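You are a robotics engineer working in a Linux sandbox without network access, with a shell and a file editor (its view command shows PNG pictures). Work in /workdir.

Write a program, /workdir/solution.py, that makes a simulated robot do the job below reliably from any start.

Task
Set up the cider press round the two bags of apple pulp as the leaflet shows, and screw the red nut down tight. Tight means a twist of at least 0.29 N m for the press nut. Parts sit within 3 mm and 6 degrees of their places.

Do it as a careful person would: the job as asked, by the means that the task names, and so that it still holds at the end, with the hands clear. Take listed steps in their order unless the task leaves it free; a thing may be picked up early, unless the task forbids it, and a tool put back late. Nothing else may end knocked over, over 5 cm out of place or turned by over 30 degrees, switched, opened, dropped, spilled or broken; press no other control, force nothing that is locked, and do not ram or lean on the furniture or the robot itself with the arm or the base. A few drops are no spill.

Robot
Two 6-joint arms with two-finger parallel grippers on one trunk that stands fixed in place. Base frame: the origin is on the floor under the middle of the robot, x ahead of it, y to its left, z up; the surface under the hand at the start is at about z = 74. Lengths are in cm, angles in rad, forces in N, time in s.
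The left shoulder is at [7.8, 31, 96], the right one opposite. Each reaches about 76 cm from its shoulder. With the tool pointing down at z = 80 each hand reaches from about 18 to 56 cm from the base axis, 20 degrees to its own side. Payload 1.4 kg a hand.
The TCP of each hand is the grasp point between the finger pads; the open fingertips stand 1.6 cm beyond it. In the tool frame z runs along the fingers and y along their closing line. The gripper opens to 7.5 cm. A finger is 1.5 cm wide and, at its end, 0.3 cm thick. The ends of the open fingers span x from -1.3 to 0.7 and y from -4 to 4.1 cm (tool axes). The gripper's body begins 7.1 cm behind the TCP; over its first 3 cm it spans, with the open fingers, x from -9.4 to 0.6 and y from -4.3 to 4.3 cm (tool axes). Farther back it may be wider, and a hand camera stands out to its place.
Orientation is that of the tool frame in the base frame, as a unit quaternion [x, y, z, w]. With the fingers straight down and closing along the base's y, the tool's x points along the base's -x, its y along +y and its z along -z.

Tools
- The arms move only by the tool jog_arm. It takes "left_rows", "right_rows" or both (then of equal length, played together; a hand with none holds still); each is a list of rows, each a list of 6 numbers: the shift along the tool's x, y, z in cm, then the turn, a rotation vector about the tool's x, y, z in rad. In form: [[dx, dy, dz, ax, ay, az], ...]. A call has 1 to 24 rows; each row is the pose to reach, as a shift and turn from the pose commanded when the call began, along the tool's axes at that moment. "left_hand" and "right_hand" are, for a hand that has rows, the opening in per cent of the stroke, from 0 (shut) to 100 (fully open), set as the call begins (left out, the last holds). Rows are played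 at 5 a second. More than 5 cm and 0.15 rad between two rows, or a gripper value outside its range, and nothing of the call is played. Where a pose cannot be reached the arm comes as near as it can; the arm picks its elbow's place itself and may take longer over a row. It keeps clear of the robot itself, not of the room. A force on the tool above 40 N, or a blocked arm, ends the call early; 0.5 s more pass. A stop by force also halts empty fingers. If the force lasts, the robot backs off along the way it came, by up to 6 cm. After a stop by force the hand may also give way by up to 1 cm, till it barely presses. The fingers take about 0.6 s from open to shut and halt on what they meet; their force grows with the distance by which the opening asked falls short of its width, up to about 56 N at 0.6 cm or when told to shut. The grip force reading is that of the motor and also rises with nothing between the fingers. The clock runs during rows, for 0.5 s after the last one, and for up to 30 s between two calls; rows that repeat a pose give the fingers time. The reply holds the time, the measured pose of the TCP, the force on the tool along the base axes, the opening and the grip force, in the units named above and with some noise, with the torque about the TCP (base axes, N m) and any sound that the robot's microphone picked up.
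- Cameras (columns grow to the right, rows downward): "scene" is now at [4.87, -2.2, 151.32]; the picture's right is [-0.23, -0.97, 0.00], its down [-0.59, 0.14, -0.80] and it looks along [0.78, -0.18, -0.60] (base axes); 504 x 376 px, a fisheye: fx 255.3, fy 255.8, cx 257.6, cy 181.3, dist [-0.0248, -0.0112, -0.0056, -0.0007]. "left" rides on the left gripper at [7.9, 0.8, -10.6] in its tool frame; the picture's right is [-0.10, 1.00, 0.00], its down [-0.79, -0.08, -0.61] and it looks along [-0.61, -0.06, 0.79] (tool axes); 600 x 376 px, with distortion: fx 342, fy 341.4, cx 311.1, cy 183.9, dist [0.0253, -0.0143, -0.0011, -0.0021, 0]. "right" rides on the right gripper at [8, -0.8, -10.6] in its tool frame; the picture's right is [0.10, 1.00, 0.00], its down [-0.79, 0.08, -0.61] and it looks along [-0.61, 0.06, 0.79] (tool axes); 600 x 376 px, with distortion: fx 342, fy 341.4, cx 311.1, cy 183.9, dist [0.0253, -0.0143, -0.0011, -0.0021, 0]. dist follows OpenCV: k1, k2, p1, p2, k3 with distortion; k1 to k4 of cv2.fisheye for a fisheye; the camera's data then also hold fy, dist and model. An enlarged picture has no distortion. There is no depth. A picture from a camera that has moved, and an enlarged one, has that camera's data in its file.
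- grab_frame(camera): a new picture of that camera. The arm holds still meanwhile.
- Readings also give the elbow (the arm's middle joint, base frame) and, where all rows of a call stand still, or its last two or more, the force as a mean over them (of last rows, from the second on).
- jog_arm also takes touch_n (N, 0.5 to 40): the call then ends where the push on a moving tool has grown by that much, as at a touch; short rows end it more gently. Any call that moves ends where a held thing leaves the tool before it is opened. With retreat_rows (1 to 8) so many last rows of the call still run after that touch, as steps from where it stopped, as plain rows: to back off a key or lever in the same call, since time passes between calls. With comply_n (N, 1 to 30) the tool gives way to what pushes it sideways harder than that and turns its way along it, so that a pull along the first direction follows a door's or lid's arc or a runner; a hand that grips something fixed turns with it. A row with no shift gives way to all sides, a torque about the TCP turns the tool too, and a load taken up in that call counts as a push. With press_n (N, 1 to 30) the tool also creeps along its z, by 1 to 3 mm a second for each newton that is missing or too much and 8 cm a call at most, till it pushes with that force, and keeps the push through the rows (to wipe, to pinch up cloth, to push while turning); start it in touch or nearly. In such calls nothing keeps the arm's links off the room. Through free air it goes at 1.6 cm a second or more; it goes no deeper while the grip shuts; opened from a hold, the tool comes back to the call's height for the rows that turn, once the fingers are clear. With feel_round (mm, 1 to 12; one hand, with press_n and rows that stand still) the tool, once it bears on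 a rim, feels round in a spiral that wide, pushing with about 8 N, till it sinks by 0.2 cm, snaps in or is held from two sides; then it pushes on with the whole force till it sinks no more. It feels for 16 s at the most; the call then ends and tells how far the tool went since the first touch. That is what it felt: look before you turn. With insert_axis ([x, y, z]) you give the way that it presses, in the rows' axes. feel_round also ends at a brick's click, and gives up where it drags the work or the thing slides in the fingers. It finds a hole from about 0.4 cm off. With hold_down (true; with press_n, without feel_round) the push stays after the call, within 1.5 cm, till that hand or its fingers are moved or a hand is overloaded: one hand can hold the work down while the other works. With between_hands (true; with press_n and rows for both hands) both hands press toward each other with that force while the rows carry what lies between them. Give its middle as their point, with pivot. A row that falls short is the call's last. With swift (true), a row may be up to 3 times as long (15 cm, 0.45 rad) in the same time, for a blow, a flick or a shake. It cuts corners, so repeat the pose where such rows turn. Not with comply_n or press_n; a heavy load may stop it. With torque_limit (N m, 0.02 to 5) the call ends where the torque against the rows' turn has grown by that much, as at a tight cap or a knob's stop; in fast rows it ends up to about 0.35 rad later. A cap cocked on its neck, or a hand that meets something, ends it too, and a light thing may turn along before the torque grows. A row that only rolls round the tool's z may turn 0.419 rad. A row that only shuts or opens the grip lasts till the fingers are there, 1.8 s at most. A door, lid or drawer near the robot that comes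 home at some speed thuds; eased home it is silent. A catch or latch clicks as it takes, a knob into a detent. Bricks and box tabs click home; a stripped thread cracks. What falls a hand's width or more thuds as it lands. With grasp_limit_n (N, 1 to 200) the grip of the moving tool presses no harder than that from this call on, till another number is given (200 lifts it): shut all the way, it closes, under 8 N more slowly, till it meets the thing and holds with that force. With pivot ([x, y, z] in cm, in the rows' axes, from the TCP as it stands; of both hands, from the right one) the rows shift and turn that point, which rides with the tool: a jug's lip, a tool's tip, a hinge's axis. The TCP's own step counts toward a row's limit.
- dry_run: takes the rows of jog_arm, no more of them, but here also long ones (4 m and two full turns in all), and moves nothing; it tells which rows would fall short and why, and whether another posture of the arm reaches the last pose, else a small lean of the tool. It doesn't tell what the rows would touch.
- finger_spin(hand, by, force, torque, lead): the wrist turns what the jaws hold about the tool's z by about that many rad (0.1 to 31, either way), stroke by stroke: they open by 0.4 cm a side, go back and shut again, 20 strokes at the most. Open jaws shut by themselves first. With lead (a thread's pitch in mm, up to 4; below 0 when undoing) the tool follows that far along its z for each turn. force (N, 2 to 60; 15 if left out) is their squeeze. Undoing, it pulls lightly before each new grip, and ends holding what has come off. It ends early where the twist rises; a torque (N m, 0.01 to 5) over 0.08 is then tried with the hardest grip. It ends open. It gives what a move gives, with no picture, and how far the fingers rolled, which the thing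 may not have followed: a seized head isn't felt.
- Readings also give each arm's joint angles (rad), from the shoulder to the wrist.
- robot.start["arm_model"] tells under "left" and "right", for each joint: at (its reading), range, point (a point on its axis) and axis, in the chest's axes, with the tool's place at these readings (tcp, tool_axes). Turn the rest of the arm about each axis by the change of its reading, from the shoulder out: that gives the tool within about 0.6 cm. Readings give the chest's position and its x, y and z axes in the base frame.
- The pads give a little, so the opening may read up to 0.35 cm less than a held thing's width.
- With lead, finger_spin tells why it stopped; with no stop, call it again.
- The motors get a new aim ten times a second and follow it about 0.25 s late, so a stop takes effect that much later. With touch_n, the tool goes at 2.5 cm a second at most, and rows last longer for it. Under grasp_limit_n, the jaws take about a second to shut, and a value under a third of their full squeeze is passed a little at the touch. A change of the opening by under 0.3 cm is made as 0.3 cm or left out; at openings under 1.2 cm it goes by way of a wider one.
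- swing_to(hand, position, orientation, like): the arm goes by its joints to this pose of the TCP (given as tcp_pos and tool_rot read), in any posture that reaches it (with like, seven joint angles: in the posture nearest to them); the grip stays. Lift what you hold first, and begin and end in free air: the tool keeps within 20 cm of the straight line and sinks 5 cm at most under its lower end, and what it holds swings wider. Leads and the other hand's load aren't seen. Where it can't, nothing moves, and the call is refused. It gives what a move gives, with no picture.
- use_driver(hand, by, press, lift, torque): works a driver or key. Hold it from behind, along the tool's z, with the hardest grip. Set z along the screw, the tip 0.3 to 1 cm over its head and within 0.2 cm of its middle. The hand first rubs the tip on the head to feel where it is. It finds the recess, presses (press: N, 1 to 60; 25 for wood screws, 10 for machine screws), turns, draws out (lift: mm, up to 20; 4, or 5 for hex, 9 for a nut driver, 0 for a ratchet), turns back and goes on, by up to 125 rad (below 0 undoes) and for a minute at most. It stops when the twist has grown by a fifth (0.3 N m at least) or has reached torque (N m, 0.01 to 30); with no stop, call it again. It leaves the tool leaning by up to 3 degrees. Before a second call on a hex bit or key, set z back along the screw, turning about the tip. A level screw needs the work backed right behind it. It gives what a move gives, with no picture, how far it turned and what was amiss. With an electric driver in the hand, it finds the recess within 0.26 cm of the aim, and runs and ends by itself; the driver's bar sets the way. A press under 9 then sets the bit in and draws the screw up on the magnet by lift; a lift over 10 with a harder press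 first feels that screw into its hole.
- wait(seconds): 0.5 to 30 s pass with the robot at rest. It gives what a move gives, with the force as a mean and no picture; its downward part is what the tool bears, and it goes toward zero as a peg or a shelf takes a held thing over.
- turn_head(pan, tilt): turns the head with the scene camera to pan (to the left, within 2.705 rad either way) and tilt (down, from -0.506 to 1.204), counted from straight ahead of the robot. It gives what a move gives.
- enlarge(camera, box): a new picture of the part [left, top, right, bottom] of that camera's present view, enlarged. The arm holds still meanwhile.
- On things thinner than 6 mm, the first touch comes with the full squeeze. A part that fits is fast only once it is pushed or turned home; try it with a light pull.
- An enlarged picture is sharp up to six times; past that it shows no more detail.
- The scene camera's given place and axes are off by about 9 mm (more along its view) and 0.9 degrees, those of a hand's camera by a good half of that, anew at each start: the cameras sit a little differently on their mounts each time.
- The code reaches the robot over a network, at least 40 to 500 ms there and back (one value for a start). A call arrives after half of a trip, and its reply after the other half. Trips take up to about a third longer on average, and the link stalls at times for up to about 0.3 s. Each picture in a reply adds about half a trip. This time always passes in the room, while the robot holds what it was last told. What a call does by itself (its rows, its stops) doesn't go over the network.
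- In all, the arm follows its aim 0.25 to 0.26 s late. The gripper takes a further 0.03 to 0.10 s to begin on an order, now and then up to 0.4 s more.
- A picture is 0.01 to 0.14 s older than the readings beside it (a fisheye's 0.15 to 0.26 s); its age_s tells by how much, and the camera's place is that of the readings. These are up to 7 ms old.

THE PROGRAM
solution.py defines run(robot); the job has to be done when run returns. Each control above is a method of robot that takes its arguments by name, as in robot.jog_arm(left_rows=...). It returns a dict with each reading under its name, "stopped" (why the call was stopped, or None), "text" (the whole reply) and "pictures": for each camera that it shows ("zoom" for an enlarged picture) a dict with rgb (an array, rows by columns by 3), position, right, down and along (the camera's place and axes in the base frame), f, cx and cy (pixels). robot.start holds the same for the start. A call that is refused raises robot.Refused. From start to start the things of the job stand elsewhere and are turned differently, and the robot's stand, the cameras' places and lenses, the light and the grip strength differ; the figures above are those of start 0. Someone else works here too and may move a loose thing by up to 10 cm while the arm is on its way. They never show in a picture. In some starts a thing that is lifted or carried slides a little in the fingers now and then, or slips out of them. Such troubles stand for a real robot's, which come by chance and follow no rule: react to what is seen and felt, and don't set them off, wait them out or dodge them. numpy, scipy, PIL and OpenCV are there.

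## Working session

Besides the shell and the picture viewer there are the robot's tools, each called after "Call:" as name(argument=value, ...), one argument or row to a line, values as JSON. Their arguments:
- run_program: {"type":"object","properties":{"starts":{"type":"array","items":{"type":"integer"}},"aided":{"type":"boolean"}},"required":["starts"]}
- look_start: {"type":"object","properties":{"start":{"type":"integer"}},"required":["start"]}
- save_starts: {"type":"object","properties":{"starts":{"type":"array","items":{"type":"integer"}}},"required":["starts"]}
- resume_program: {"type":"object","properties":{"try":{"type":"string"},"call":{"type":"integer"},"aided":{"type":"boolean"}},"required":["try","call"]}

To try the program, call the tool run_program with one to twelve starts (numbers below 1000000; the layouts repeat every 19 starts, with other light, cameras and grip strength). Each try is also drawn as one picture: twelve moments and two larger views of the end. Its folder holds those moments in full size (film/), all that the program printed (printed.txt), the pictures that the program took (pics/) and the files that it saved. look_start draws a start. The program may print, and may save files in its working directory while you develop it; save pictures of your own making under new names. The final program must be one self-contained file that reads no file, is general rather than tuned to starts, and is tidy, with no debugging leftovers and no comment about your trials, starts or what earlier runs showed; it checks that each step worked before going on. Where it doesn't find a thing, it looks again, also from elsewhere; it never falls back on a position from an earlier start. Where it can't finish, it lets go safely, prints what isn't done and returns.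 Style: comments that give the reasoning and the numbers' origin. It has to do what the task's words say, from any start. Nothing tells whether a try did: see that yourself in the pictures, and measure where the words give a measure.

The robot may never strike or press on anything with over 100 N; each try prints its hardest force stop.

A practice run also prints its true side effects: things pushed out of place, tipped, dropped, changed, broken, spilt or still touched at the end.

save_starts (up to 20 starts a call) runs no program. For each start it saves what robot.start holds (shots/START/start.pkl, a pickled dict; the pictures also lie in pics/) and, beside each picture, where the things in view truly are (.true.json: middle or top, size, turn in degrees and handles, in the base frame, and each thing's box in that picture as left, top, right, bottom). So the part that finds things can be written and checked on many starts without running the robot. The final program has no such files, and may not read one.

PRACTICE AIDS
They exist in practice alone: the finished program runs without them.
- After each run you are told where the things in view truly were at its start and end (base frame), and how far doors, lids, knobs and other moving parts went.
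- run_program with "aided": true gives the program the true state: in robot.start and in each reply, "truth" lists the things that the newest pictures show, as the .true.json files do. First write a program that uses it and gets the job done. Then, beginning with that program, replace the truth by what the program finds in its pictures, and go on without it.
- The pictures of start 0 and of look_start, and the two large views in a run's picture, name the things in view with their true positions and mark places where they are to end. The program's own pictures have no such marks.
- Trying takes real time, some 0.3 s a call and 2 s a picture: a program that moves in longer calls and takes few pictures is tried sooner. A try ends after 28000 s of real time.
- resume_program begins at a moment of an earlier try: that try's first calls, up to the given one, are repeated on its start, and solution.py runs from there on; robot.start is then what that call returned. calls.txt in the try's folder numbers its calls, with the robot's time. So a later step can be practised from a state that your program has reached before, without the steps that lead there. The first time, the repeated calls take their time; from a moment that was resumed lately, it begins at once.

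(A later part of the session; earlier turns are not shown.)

```bash
cd /workdir && cat src/a_geom.py src/b_view.py
```

```text
import functools
import itertools

import cv2
import numpy as np
from scipy.spatial import ConvexHull
from scipy.spatial.transform import Rotation

# --------------------------------------------------------------------------
# Poses: 4 x 4 matrices, lengths in cm
# --------------------------------------------------------------------------

EX, EY, EZ = np.eye(3)
rad = np.radians


def unit(v):
    v = np.asarray(v, float)
    return v / np.maximum(np.linalg.norm(v, axis=-1, keepdims=True), 1e-12)


def dot(a, b):
    return (a * b).sum(-1)


def rot(vector):
    shape = np.shape(vector)
    return Rotation.from_rotvec(np.reshape(vector, (-1, 3))).as_matrix().reshape(shape + (3,))


def rot_vector(R):
    return Rotation.from_matrix(R.reshape(-1, 3, 3)).as_rotvec().reshape(R.shape[:-1])


def pose(R=np.eye(3), p=(0, 0, 0)):
    """One pose, or a stack of them if R or p is a stack."""
    R, p = np.asarray(R, float), np.asarray(p, float)
    T = np.zeros(np.broadcast_shapes(R.shape[:-2], p.shape[:-1]) + (4, 4))
    T[..., :3, :3], T[..., :3, 3], T[..., 3, 3] = R, p, 1
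    return T


def shift(x=0.0, y=0.0, z=0.0):
    return pose(p=(x, y, z))


def turned(about_x=0.0, about_y=0.0, about_z=0.0):
    """A turn by a rotation vector in degrees."""
    return pose(rot(rad([about_x, about_y, about_z])))


def flat(x=0.0, y=0.0, z=0.0, yaw=0.0):
    return pose(rot(yaw * EZ), (x, y, z))


def inv(T):
    R = np.swapaxes(T[..., :3, :3], -1, -2)
    return pose(R, -(R @ T[..., :3, 3:])[..., 0])


def apply(T, points):
    return points @ np.swapaxes(T[..., :3, :3], -1, -2) + T[..., None, :3, 3]


def to_row(T):
    """A pose as shift and rotation vector, the form of a jog_arm row."""
    return np.concatenate([T[..., :3, 3], rot_vector(T[..., :3, :3])], -1)


def from_row(row):
    row = np.asarray(row, float)
    return pose(rot(row[..., 3:]), row[..., :3])


def between(A, B, fractions):
    """Poses on the straight way from A to B."""
    return A @ from_row(np.multiply.outer(fractions, to_row(inv(A) @ B)))


def gap(A, B):
    """Distance (cm) and angle (rad) between two poses."""
    row = to_row(inv(A) @ B)
    return np.linalg.norm(row[..., :3], axis=-1), np.linalg.norm(row[..., 3:], axis=-1)


def yaw_of(T):
    return np.arctan2(T[1, 0], T[0, 0])


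def tilt_of(T):
    return np.arccos(np.clip(T[2, 2], -1, 1))


def wrap(angle):
    return (angle + np.pi) % (2 * np.pi) - np.pi


# --------------------------------------------------------------------------
# Shapes: solids for sight lines and clearance, edges for matching pictures
# --------------------------------------------------------------------------

def in_box(points, low, high):
    """The indices of the points in a box; heights are tested first, as they rule out most."""
    near = np.flatnonzero(points[:, 2] < high[2])
    return near[((points[near] > low) & (points[near] < high)).all(1)]


class Solid:
    """Planes (normal . x <= offset), cut by a cylinder and bored by another, both about local z."""

    def __init__(self, normals, offsets, frame, bounds, outer=None, bore=None):
        self.normals, self.offsets = np.array(normals, float), np.array(offsets, float)
        self.to_local, self.outer, self.bore = inv(frame), outer, bore
        self.corners = apply(frame, np.array(list(itertools.product(*zip(*bounds)))))
        self.low, self.high = self.corners.min(0), self.corners.max(0)

    def distance(self, points):
        """Signed distance; exact for boxes and cylinders, too small off the corners of a hull."""
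        p = points @ self.to_local[:3, :3].T + self.to_local[:3, 3]
        d = self.normals @ p.T - self.offsets[:, None]
        if len(d) > 6:
            return d.max(0)
        if self.outer:
            d = np.vstack([d, np.hypot(p[:, 0], p[:, 1]) - self.outer])
        if self.bore:
            d = np.vstack([d, self.bore - np.hypot(p[:, 0], p[:, 1])])
        return np.sqrt((np.maximum(d, 0) ** 2).sum(0)) + np.minimum(d.max(0), 0)

    def entry(self, eye, rays):
        """The multiple of each ray at which it first meets the solid (inf: never)."""
        o = self.to_local[:3, :3] @ eye + self.to_local[:3, 3]
        v = rays @ self.to_local[:3, :3].T
        speed = self.normals @ v.T + 1e-12
        t = (self.offsets - self.normals @ o)[:, None] / speed
        near = np.where(speed < 0, t, 0).max(0).clip(0)
        far = np.where(speed > 0, t, np.inf).min(0)

        def cylinder(radius):
            a, b = v[:, 0] ** 2 + v[:, 1] ** 2 + 1e-12, v[:, :2] @ o[:2]
            half = np.sqrt(np.maximum(b * b - a * (o[:2] @ o[:2] - radius ** 2), 0))
            return (-b - half) / a, (-b + half) / a

        if self.outer:
            first, last = cylinder(self.outer)
            near, far = np.maximum(near, first), np.minimum(far, last)
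        if self.bore:
            first, last = cylinder(self.bore)
            near = np.where((near >= first) & (near < last), last, near)
        return np.where(near < far, near, np.inf)


class Shape:
    """A rigid thing, built up from boxes, cylinders and hulls.

    An edge sample holds a point, the edge's direction, the normals of the two faces
    that meet there, the radius to which it is rounded, and whether it shows as a
    crease too or only as an outline. A rounded edge's point lies on the rounding's
    axis, so that the side of a cylinder is just an edge with a large radius. Its shade
    tells whether the first face is known to be lighter (1) or darker (-1) than what adjoins it.
    """

    def __init__(self, spacing=0.3):
        self.spacing, self.shade = spacing, 0
        self.solids, self.samples, self.surface = [], [], []

    def _edge(self, frame, points, along, face_a, face_b, radius, crease):
        R, ones = frame[:3, :3], np.ones((len(points), 1))
        self.samples.append(np.hstack(
            [apply(frame, points)] + [ones * v @ R.T for v in (along, face_a, face_b)]
            + [ones * radius, ones * crease, ones * self.shade]))

    def _steps(self, length):
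        n = max(1, int(length / self.spacing + 0.613))
        return (np.arange(n)[:, None] + 0.5) / n

    def line(self, a, b, face_a, face_b, radius=0.0, crease=True, frame=np.eye(4)):
        a, b = np.array(a, float), np.array(b, float)
        points = a + (b - a) * self._steps(np.linalg.norm(b - a))
        self._edge(frame, points, unit(b - a), face_a, face_b, radius, crease)

    def arc(self, r, z, up, out=1, span=(0, 2 * np.pi), radius=0.0, crease=True, frame=np.eye(4)):
        """The rim between a flat face (up = +-1) and a round one (out = -1 for a bore)."""
        a = span[0] + (span[1] - span[0]) * self._steps(r * (span[1] - span[0]))
        radial = np.cos(a) * EX + np.sin(a) * EY
        points = radial * (r - out * radius) + (z - up * radius) * EZ
        self._edge(frame, points, np.cross(EZ, radial), up * EZ, out * radial, radius, crease)

    def sides(self, r, z0, z1, span=(0, 2 * np.pi), frame=np.eye(4)):
        """The outline of a cylinder's wall, in four sectors."""
        a = np.linspace(*span, 5)[:, None] + 1e-3
        radial = np.cos(a) * EX + np.sin(a) * EY
        for n0, n1 in zip(radial, radial[1:]):
            self.line(z0 * EZ, z1 * EZ, n0, n1, r, False, frame)

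    def box(self, low, high, radius=0.0, bore=None, frame=np.eye(4), edges="all"):
        low, high = np.array(low, float), np.array(high, float)
        self.solids.append(Solid(np.r_[np.eye(3), -np.eye(3)], np.r_[high, -low], frame, (low, high), bore=bore))
        middle, half = (low + high) / 2, (high - low) / 2 - radius
        for k, si, sj in itertools.product(range(3), (-1, 1), (-1, 1)):
            along, ni, nj = np.eye(3)[k], si * np.eye(3)[k - 1], sj * np.eye(3)[k - 2]
            if edges == "all" or (edges == "top" and (ni + nj)[2] > 0):
                point = middle + (ni + nj) * half
                self.line(point - along * half, point + along * half, ni, nj, radius, True, frame)
        if bore:
            self.arc(bore, high[2], 1, -1, frame=frame)
            self.arc(bore, low[2], -1, -1, frame=frame)
        return self

    def cylinder(self, r, z0, z1, bore=None, radius=0.0, frame=np.eye(4), rims=(-1, 1)):
        self.solids.append(Solid([EZ, -EZ], [z1, -z0], frame, ((-r, -r, z0), (r, r, z1)), r, bore))
        for up in rims:
            self.arc(r, z1 if up > 0 else z0, up, radius=radius, frame=frame)
            if bore:
                self.arc(bore, z1 if up > 0 else z0, up, -1, frame=frame)
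        if rims:
            self.sides(r, z0 + radius, z1 - radius, frame=frame)
        return self

    def half_disc(self, r, chord, z0, z1, frame=np.eye(4)):
        """The part of a cylinder beyond the plane y = chord."""
        self.solids.append(Solid([EZ, -EZ, -EY], [z1, -z0, -chord], frame, ((-r, chord, z0), (r, r, z1)), r))
        a = np.arcsin(chord / r)
        x = r * np.cos(a)
        for s, z in ((-1, z0), (1, z1)):
            self.arc(r, z, s, span=(a, np.pi - a), frame=frame)
            self.line((-x, chord, z), (x, chord, z), s * EZ, -EY, frame=frame)
            self.line((s * x, chord, z0), (s * x, chord, z1), -EY, (s * x / r, chord / r, 0), frame=frame)
        self.sides(r, z0, z1, (a, np.pi - a), frame)
        return self

    def hull(self, corners):
        hull = ConvexHull(np.reshape(corners, (-1, 3)))
        planes = np.unique(hull.equations.round(3), axis=0)
        self.solids.append(Solid(planes[:, :3], -planes[:, 3], np.eye(4), (hull.min_bound, hull.max_bound)))
        return self

    def loft(self, rings, creases=(), levels=None):
        """The edges of a skin over rings of corners, which follow each other along z.

        creases: the corners whose edges show as lines; levels: the rings that make edges.
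        """
        rings = np.array(rings, float)
        following = np.roll(rings, -1, axis=1)
        faces = unit(np.cross(following[1:] - rings[:-1], rings[1:] - following[:-1]))
        faces *= np.sign(dot(faces, rings[:-1] - rings[:-1].mean(1, keepdims=True)).sum())
        cap = np.ones_like(faces[:1]) * EZ * np.sign(rings[-1, 0, 2] - rings[0, 0, 2])
        capped = np.concatenate([-cap, faces, cap])
        for i, j in np.ndindex(rings.shape[:2]):
            if i < len(faces):
                self.line(rings[i, j], rings[i + 1, j], faces[i, j - 1], faces[i, j], crease=j in creases)
            if levels is None or i in levels:
                self.line(rings[i, j], following[i, j], capped[i, j], capped[i + 1, j], crease=False)
        return self

    def finish(self, reach):
        """reach: the radius about the origin within which the whole shape lies."""
        self.reach = reach
        self.corners = np.vstack([solid.corners for solid in self.solids])
        self.edges = np.vstack(self.samples) if self.samples else np.zeros((0, 15))
        return self

    def distance(self, points, within=np.inf):
        """Signed distance of each point, as far as it is under `within`."""
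        nearest = np.full(len(points), float(within))
        for solid in self.solids:
            near = in_box(points, solid.low - within, solid.high + within)
            nearest[near] = np.minimum(nearest[near], solid.distance(points[near]))
        return nearest

    def entry(self, eye, rays):
        hit = np.full(len(rays), np.inf)
        near = np.linalg.norm(np.cross(unit(rays), eye), axis=1) < self.reach
        if near.any():
            hit[near] = np.min([solid.entry(eye, rays[near]) for solid in self.solids], axis=0)
        return hit


class Node:
    """A frame in the tree of things: its pose in its parent's frame, and perhaps a shape.

    doubt: for a part, the spread within which its pose is known.
    quality: how well it explained the picture in which it was found, from 0 to 1.
    stigma: a cost for each time that taking it has failed, so that others are tried first.
    """

    def __init__(self, T, parent=None, shape=None, kind=None):
        self.T, self.parent, self.kind = T, parent, kind
        self.doubt, self.quality, self.stigma = None, 1.0, 0.0
        self.shape = shape or (kind and kind.shape)

    @property
    def world(self):
        return self.T if self.parent is None else self.parent.world @ self.T

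    def place(self, T):
        self.T = T if self.parent is None else inv(self.parent.world) @ T

    def hang_on(self, parent):
        T, self.parent = self.world, parent
        self.place(T)

    def rides_on(self, other):
        return self is other or (self.parent is not None and self.parent.rides_on(other))


# --------------------------------------------------------------------------
# Pictures, and fitting shapes to the edges in them
# --------------------------------------------------------------------------

DIRECTIONS = 12     # edge directions told apart in the coarse search, 15 degrees each


def camera_pose(picture):
    axes = np.array([picture["right"], picture["down"], picture["along"]]).T
    return pose(Rotation.from_matrix(axes).as_matrix(), picture["position"])


def sample(image, uv):
    """Bilinear values of an image at pixel places of any shape."""
    places = uv.reshape(-1, 2).astype(np.float32)
    padded = np.resize(places, (len(places) // 1000 + 1, 1000, 2))   # remap limits each side's length
    values = cv2.remap(image, padded, None, cv2.INTER_LINEAR, borderMode=cv2.BORDER_REPLICATE)
    return values.reshape((-1,) + image.shape[2:])[:len(places)].reshape(uv.shape[:-1] + image.shape[2:])


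class View:
    """A picture freed of distortion, with its edges, taken by the camera at a node."""

    def __init__(self, picture, camera):
        self.camera = camera
        self.f = np.array([picture["f"], picture.get("fy", picture["f"])])
        self.centre = np.array([picture["cx"], picture["cy"]])
        rgb = picture["rgb"]
        if picture.get("model") == "radial":
            K = np.array([[self.f[0], 0, self.centre[0]], [0, self.f[1], self.centre[1]], [0, 0, 1]])
            maps = cv2.initUndistortRectifyMap(K, np.array(picture["dist"]), None, K,
                                               rgb.shape[1::-1], cv2.CV_32FC1)
            rgb = cv2.remap(rgb, *maps, cv2.INTER_CUBIC, borderMode=cv2.BORDER_REPLICATE)
        self.rgb, self.size = rgb, np.array(rgb.shape[1::-1])
        self.smooth = cv2.GaussianBlur(rgb.astype(np.float32), (0, 0), 0.9)
        self._find_edges()

    def _find_edges(self):
        # The root of the brightness evens out edges in light and in shadow. Colour
        # differences count double: they tell things apart, where shadows change only brightness.
        r, g, b = np.moveaxis(np.sqrt(self.smooth + 10), 2, 0)
        channels = np.dstack([(r + g + b) / 3, (r - b), (r + b) / 2 - g])
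        self.dx = cv2.Scharr(channels, cv2.CV_32F, 1, 0) / 32
        self.dy = cv2.Scharr(channels, cv2.CV_32F, 0, 1) / 32
        xx, yy, xy = dot(self.dx, self.dx), dot(self.dy, self.dy), dot(self.dx, self.dy)
        xx, yy, xy = (cv2.GaussianBlur(m, (0, 0), 0.7) for m in (xx, yy, xy))
        strength = np.sqrt(np.hypot(xx - yy, 2 * xy))
        angle = np.arctan2(2 * xy, xx - yy) / 2
        # Most of a picture is plain, so its lower quartile of gradients measures the grain.
        self.floor = max(0.05, 3.0 * float(np.percentile(strength, 25)))
        grid = np.dstack(np.meshgrid(*(np.arange(n, dtype=np.float32) for n in self.size)))
        step = np.dstack([np.cos(angle), np.sin(angle)])
        # On a mottled surface, such as the bags' cloth, an edge has to stand out from the mottling.
        mottling = cv2.medianBlur((40 * np.minimum(strength / self.floor, 1.5)).astype(np.uint8), 15) / 40
        ridge = strength > self.floor * np.maximum(1, 2.3 * mottling)
        for side in (-1, 1):
            ridge &= strength >= cv2.remap(strength, grid + side * step, None, cv2.INTER_LINEAR)
        self.ridge, self.angle = ridge, angle

    def distances(self):
        """For each edge direction, every pixel's distance to the nearest such edge."""
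        maps = []
        for k in range(DIRECTIONS):
            alike = np.cos(2 * (self.angle - k * np.pi / DIRECTIONS)) > np.cos(2 * rad(17))
            maps.append(cv2.distanceTransform((~(self.ridge & alike)).astype(np.uint8), cv2.DIST_L2, 3))
        return np.array(maps).ravel()

    def colours(self):
        """Coarse colour masks. They are taken relative to the table's wood, which cancels a colour cast."""
        r, g, b = np.moveaxis(np.log(self.smooth + 8), 2, 0)
        wood = (r - b > 0.35) & (r - 2 * g + b < 0.25) & (g > 4.2)
        r, g, b = (c - np.median(c[wood] if wood.any() else c) for c in (r, g, b))
        warmth, redness = r - b, r - 2 * g + b
        masks = dict(red=redness > 0.35, wood=(warmth > -0.33) & (redness < 0.3),
                     table=(np.abs(warmth) < 0.33) & (np.abs(redness) < 0.22),
                     pale=(warmth < 0.15) & ((warmth > -0.72) | (g > 0.6)) & (g > -0.9), grey=(warmth < -0.35) & (g < 0.4))
        return {name: mask.ravel() for name, mask in masks.items()}

    def pixel(self, uv):
        u, v = ((uv[..., k] + 0.5).astype(np.int32).clip(0, self.size[k] - 1) for k in (0, 1))
        return v * int(self.size[0]) + u

    def edge_distance(self, uv, normals):
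        k = np.rint(np.arctan2(normals[..., 1], normals[..., 0]) * DIRECTIONS / np.pi).astype(int)
        return self.distances.take(k % DIRECTIONS * self.size.prod() + self.pixel(uv))

    def in_picture(self, p):
        """The pixels of points that are given in the camera's frame."""
        depth = np.maximum(p[..., 2], 0.5)
        return np.stack([p[..., k] / depth * float(self.f[k]) + float(self.centre[k]) for k in (0, 1)], -1)

    def project(self, points):
        return self.in_picture(apply(inv(self.camera.world), points))

    def rays(self, uv):
        xy = (uv - self.centre) / self.f
        return np.concatenate([xy, np.ones_like(xy[..., :1])], -1) @ self.camera.world[:3, :3].T

    def on_level(self, uv, z):
        """Where the sight lines through these pixels meet the level z."""
        eye, rays = self.camera.world[:3, 3], self.rays(uv)
        return eye + rays * ((z - eye[2]) / rays[..., 2:])

    def inside(self, uv, margin=3):
        return ((uv > margin) & (uv < self.size - 1 - margin)).all(-1)

    def first_hit(self, rays, bodies):
        """For each ray, how far it gets, and which of the bodies stops it (-1: none)."""
        eye = self.camera.world[:3, 3]
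        hits = [np.full(len(rays), 1e9)]
        for body in bodies:
            local = inv(body.world)
            hits.append(body.shape.entry(local[:3, :3] @ eye + local[:3, 3], rays @ local[:3, :3].T))
        return np.min(hits, axis=0), np.argmin(hits, axis=0) - 1


class Outline:
    """The edge samples of one body that show in one view."""

    def __init__(self, view, body, blockers, clip=True):
        self.view, self.body = view, body
        self.index = np.arange(len(body.shape.edges))
        keep = self.update() & (view.inside(self.uv) | (not clip))
        if body.kind and body.kind.sunk:
            keep &= self.points[:, 2] > body.kind.sunk * (abs(body.world[2, 2]) > 0.9)
        if keep.any():
            # The solids have sharp edges, which stand 0.41 radii proud of rounded ones. The test
            # is made outside them, so that no edge hides behind its own faces.
            proud = 0.05 + 0.45 * np.minimum(body.shape.edges[:, 12:13], 1.0)
            rays = (self.points + proud * self.outward - view.camera.world[:3, 3])[keep]
            reach, _ = view.first_hit(rays, blockers)
            keep[keep] = reach > 1 - 0.1 / np.linalg.norm(rays, axis=1)
        self.index = self.index[keep]
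        self.update()

    def update(self):
        """Projects the samples anew; returns which of them face the camera."""
        view, T, E = self.view, self.body.world, self.body.shape.edges[self.index]
        camera = view.camera.world
        axis = apply(T, E[:, :3])
        along, face_a, face_b = (E[:, k:k + 3] @ T[:3, :3].T for k in (3, 6, 9))
        sight = unit(axis - camera[:3, 3])
        radius = E[:, 12:13]
        lean = radius[:, 0] / np.linalg.norm(axis - camera[:3, 3], axis=1)
        front_a, front_b = dot(face_a, sight) < -lean, dot(face_b, sight) < -lean
        self.silhouette = front_a != front_b
        middle, across = unit(face_a + face_b), np.cross(along, sight)
        side = unit(across) * np.sign(dot(across, middle))[:, None]
        self.outward = np.where(self.silhouette[:, None], side, middle)
        self.points = axis + radius * self.outward
        p = apply(inv(camera), self.points)
        depth = np.maximum(p[:, 2:], 1e-3)
        self.uv = p[:, :2] / depth * view.f + view.centre
        # slope: pixels moved for each cm that a point moves in the world
        self.slope = (camera[:3, :2].T - (p[:, :2] / depth)[..., None] * camera[:3, 2]) \
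            * (view.f / depth)[..., None]
        tangent = unit(dot(self.slope, along[:, None]))
        self.normals = tangent[:, ::-1] * [1, -1]
        away = np.where(self.silhouette[:, None], side, face_b)
        self.normals *= np.where(dot(self.normals, dot(self.slope, away[:, None])) < 0, -1, 1)[:, None]
        self.shade = E[:, 14]
        seen = self.silhouette | (front_a & front_b & (E[:, 13] > 0))
        return seen & (p[:, 2] > 2) & (np.linalg.norm(across, axis=1) > 0.25)

    def motion(self, node):
        """Pixels that each sample moves for a small shift and turn of a node, in its own axes."""
        sign = int(self.body.rides_on(node)) - int(self.view.camera.rides_on(node))
        T = node.world
        lever = np.cross((self.points - T[:3, 3])[:, None], self.slope)
        return sign * np.concatenate([self.slope @ T[:3, :3], lever @ T[:3, :3]], -1)

    def match(self, window):
        """The offset (px) along each normal to the best edge within about `window`, and its weight."""
        view = self.view
        steps = np.arange(-np.ceil(2 * window + 1), np.ceil(2 * window + 1) + 0.1, 0.5)
        uv = self.uv[:, None] + self.normals[:, None] * steps[:, None]
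        dx, dy = sample(view.dx, uv), sample(view.dy, uv)
        nx, ny = self.normals[:, 0, None, None], self.normals[:, 1, None, None]
        rise = dx * nx + dy * ny
        across = np.linalg.norm(rise, axis=-1)
        along = np.linalg.norm(dx * ny - dy * nx, axis=-1)
        before, here, after = across[:, :-2], across[:, 1:-1], across[:, 2:]
        peak = (here >= before) & (here > after) & (here > view.floor) & (along[:, 1:-1] < 0.6 * here)
        # Shade is judged in green, in which steel and the red pan differ most.
        peak &= (rise[:, 1:-1, 0] - rise[:, 1:-1, 2] * 2 / 3) * self.shade[:, None] <= 0
        merit = peak * here / (here + 3 * view.floor) * np.exp(-0.5 * (steps[1:-1] / window) ** 2)
        rows, best = np.arange(len(uv)), merit.argmax(1)
        a, b, c = before[rows, best], here[rows, best], after[rows, best]
        offset = steps[1:-1][best] + 0.25 * ((a - c) / np.minimum(a - 2 * b + c, -1e-9)).clip(-1, 1)
        return offset, peak[rows, best] * b / (b + view.floor)

    def found(self, within=1.5):
        """Which samples have an edge of the picture right on them."""
        if not len(self.index):
            return np.zeros(0, bool)
        offset, weight = self.match(within)
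        return (weight > 0) & (np.abs(offset) < within)


def spread(shift_cm, turn_deg, T=np.eye(4), pivot=None):
    """A prior: how far a node may be off, along and about its own axes (one sigma).

    With the node's pose T in some frame given, the numbers are meant along that frame's
    axes instead, and with a pivot, the turns are about that point of the frame.
    """
    sigmas = np.r_[np.ones(3) * shift_cm, rad(np.ones(3) * turn_deg)]
    motions = np.eye(6)
    if pivot is not None:
        motions[:3, 3:] = np.cross(np.eye(3), T[:3, 3] - pivot).T
    return (np.kron(np.eye(2), T[:3, :3].T) @ motions * sigmas)[:, sigmas > 0]


def root(covariance):
    """The spread that has this covariance."""
    values, vectors = np.linalg.eigh(covariance)
    return (vectors * np.sqrt(values.clip(0)))[:, values > 1e-10]


def search(outlines, node, prior, tries=1500):
    """Moves a node to where its outlines best lie on edges, anywhere within the prior.

    Random poses are scored, the best kept and varied, with ever less slack.
    """
    outlines = [o for o in outlines if len(o.index)]
    total = sum(len(o.index) for o in outlines)
    if total < 8:
        return
    rng = np.random.default_rng(0)
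    thin = max(1, round(total / 250))
    motions = [(o.motion(node)[::thin] @ prior).astype(np.float32) for o in outlines]
    pixels = np.sqrt(np.mean(np.concatenate(motions) ** 2) * 2 * prior.shape[1])
    best, scale = np.zeros((1, prior.shape[1])), 1.2
    while True:
        slack = max(1.2, 0.22 * scale * pixels)
        tried = best[rng.integers(len(best), size=tries)] + scale * rng.normal(size=(tries, prior.shape[1]))
        tried = np.r_[best, tried].astype(np.float32)
        score = np.zeros(len(tried))
        for o, motion in zip(outlines, motions):
            uv = o.uv[::thin].astype(np.float32) + np.tensordot(tried, motion, (1, 2))
            score += (1 / (1 + (o.view.edge_distance(uv, o.normals[::thin]) / slack) ** 2)).sum(1)
        score = score * thin / total - 0.004 * (tried ** 2).sum(1)
        best = tried[np.argsort(-score)[:40]]
        if scale * pixels < 1.5:
            break
        scale *= 0.62
    node.T = node.T @ from_row(prior @ best[0])
    for o in outlines:
        o.update()


def refine(outlines, priors, means=None, windows=(3.0, 2.0, 1.5, 1.2, 1.0)):
    """Least-squares fit of several nodes at once; returns each node's remaining covariance.

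    priors maps a node to its spread, means to the pose about which that spread holds.
    """
    outlines = [o for o in outlines if len(o.index)]
    nodes = list(priors)
    ends = np.cumsum([priors[n].shape[1] for n in nodes])
    state = np.concatenate([np.linalg.pinv(priors[n]) @ to_row(inv((means or {}).get(n, n.T)) @ n.T)
                            for n in nodes])
    for window in windows:
        information, pull = np.eye(len(state)), -state
        for o in outlines:
            offset, weight = o.match(window)
            # Neighbouring samples share their errors, so each counts as if good to 1.5 px only.
            weight = weight / (1 + (offset / (0.7 * window)) ** 2) ** 2 / 1.5 ** 2
            J = np.hstack([dot(np.swapaxes(o.motion(n) @ priors[n], 1, 2), o.normals[:, None])
                           for n in nodes])
            information += J.T @ (J * weight[:, None])
            pull += J.T @ (offset * weight)
        step = np.linalg.solve(information, pull)
        state = state + step
        for node, part in zip(nodes, np.split(step, ends[:-1])):
            node.T = node.T @ from_row(priors[node] @ part)
        for o in outlines:
            o.update()
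    covariance = np.linalg.inv(information)
    return {n: priors[n] @ covariance[b - priors[n].shape[1]:b, b - priors[n].shape[1]:b] @ priors[n].T
            for n, b in zip(nodes, ends)}


def agreement(outlines):
    """The share of the samples that lie on an edge, and how many samples there are."""
    found = np.concatenate([o.found() for o in outlines] + [np.zeros(0, bool)])
    return (found.mean() if len(found) else 0.0), len(found)
```

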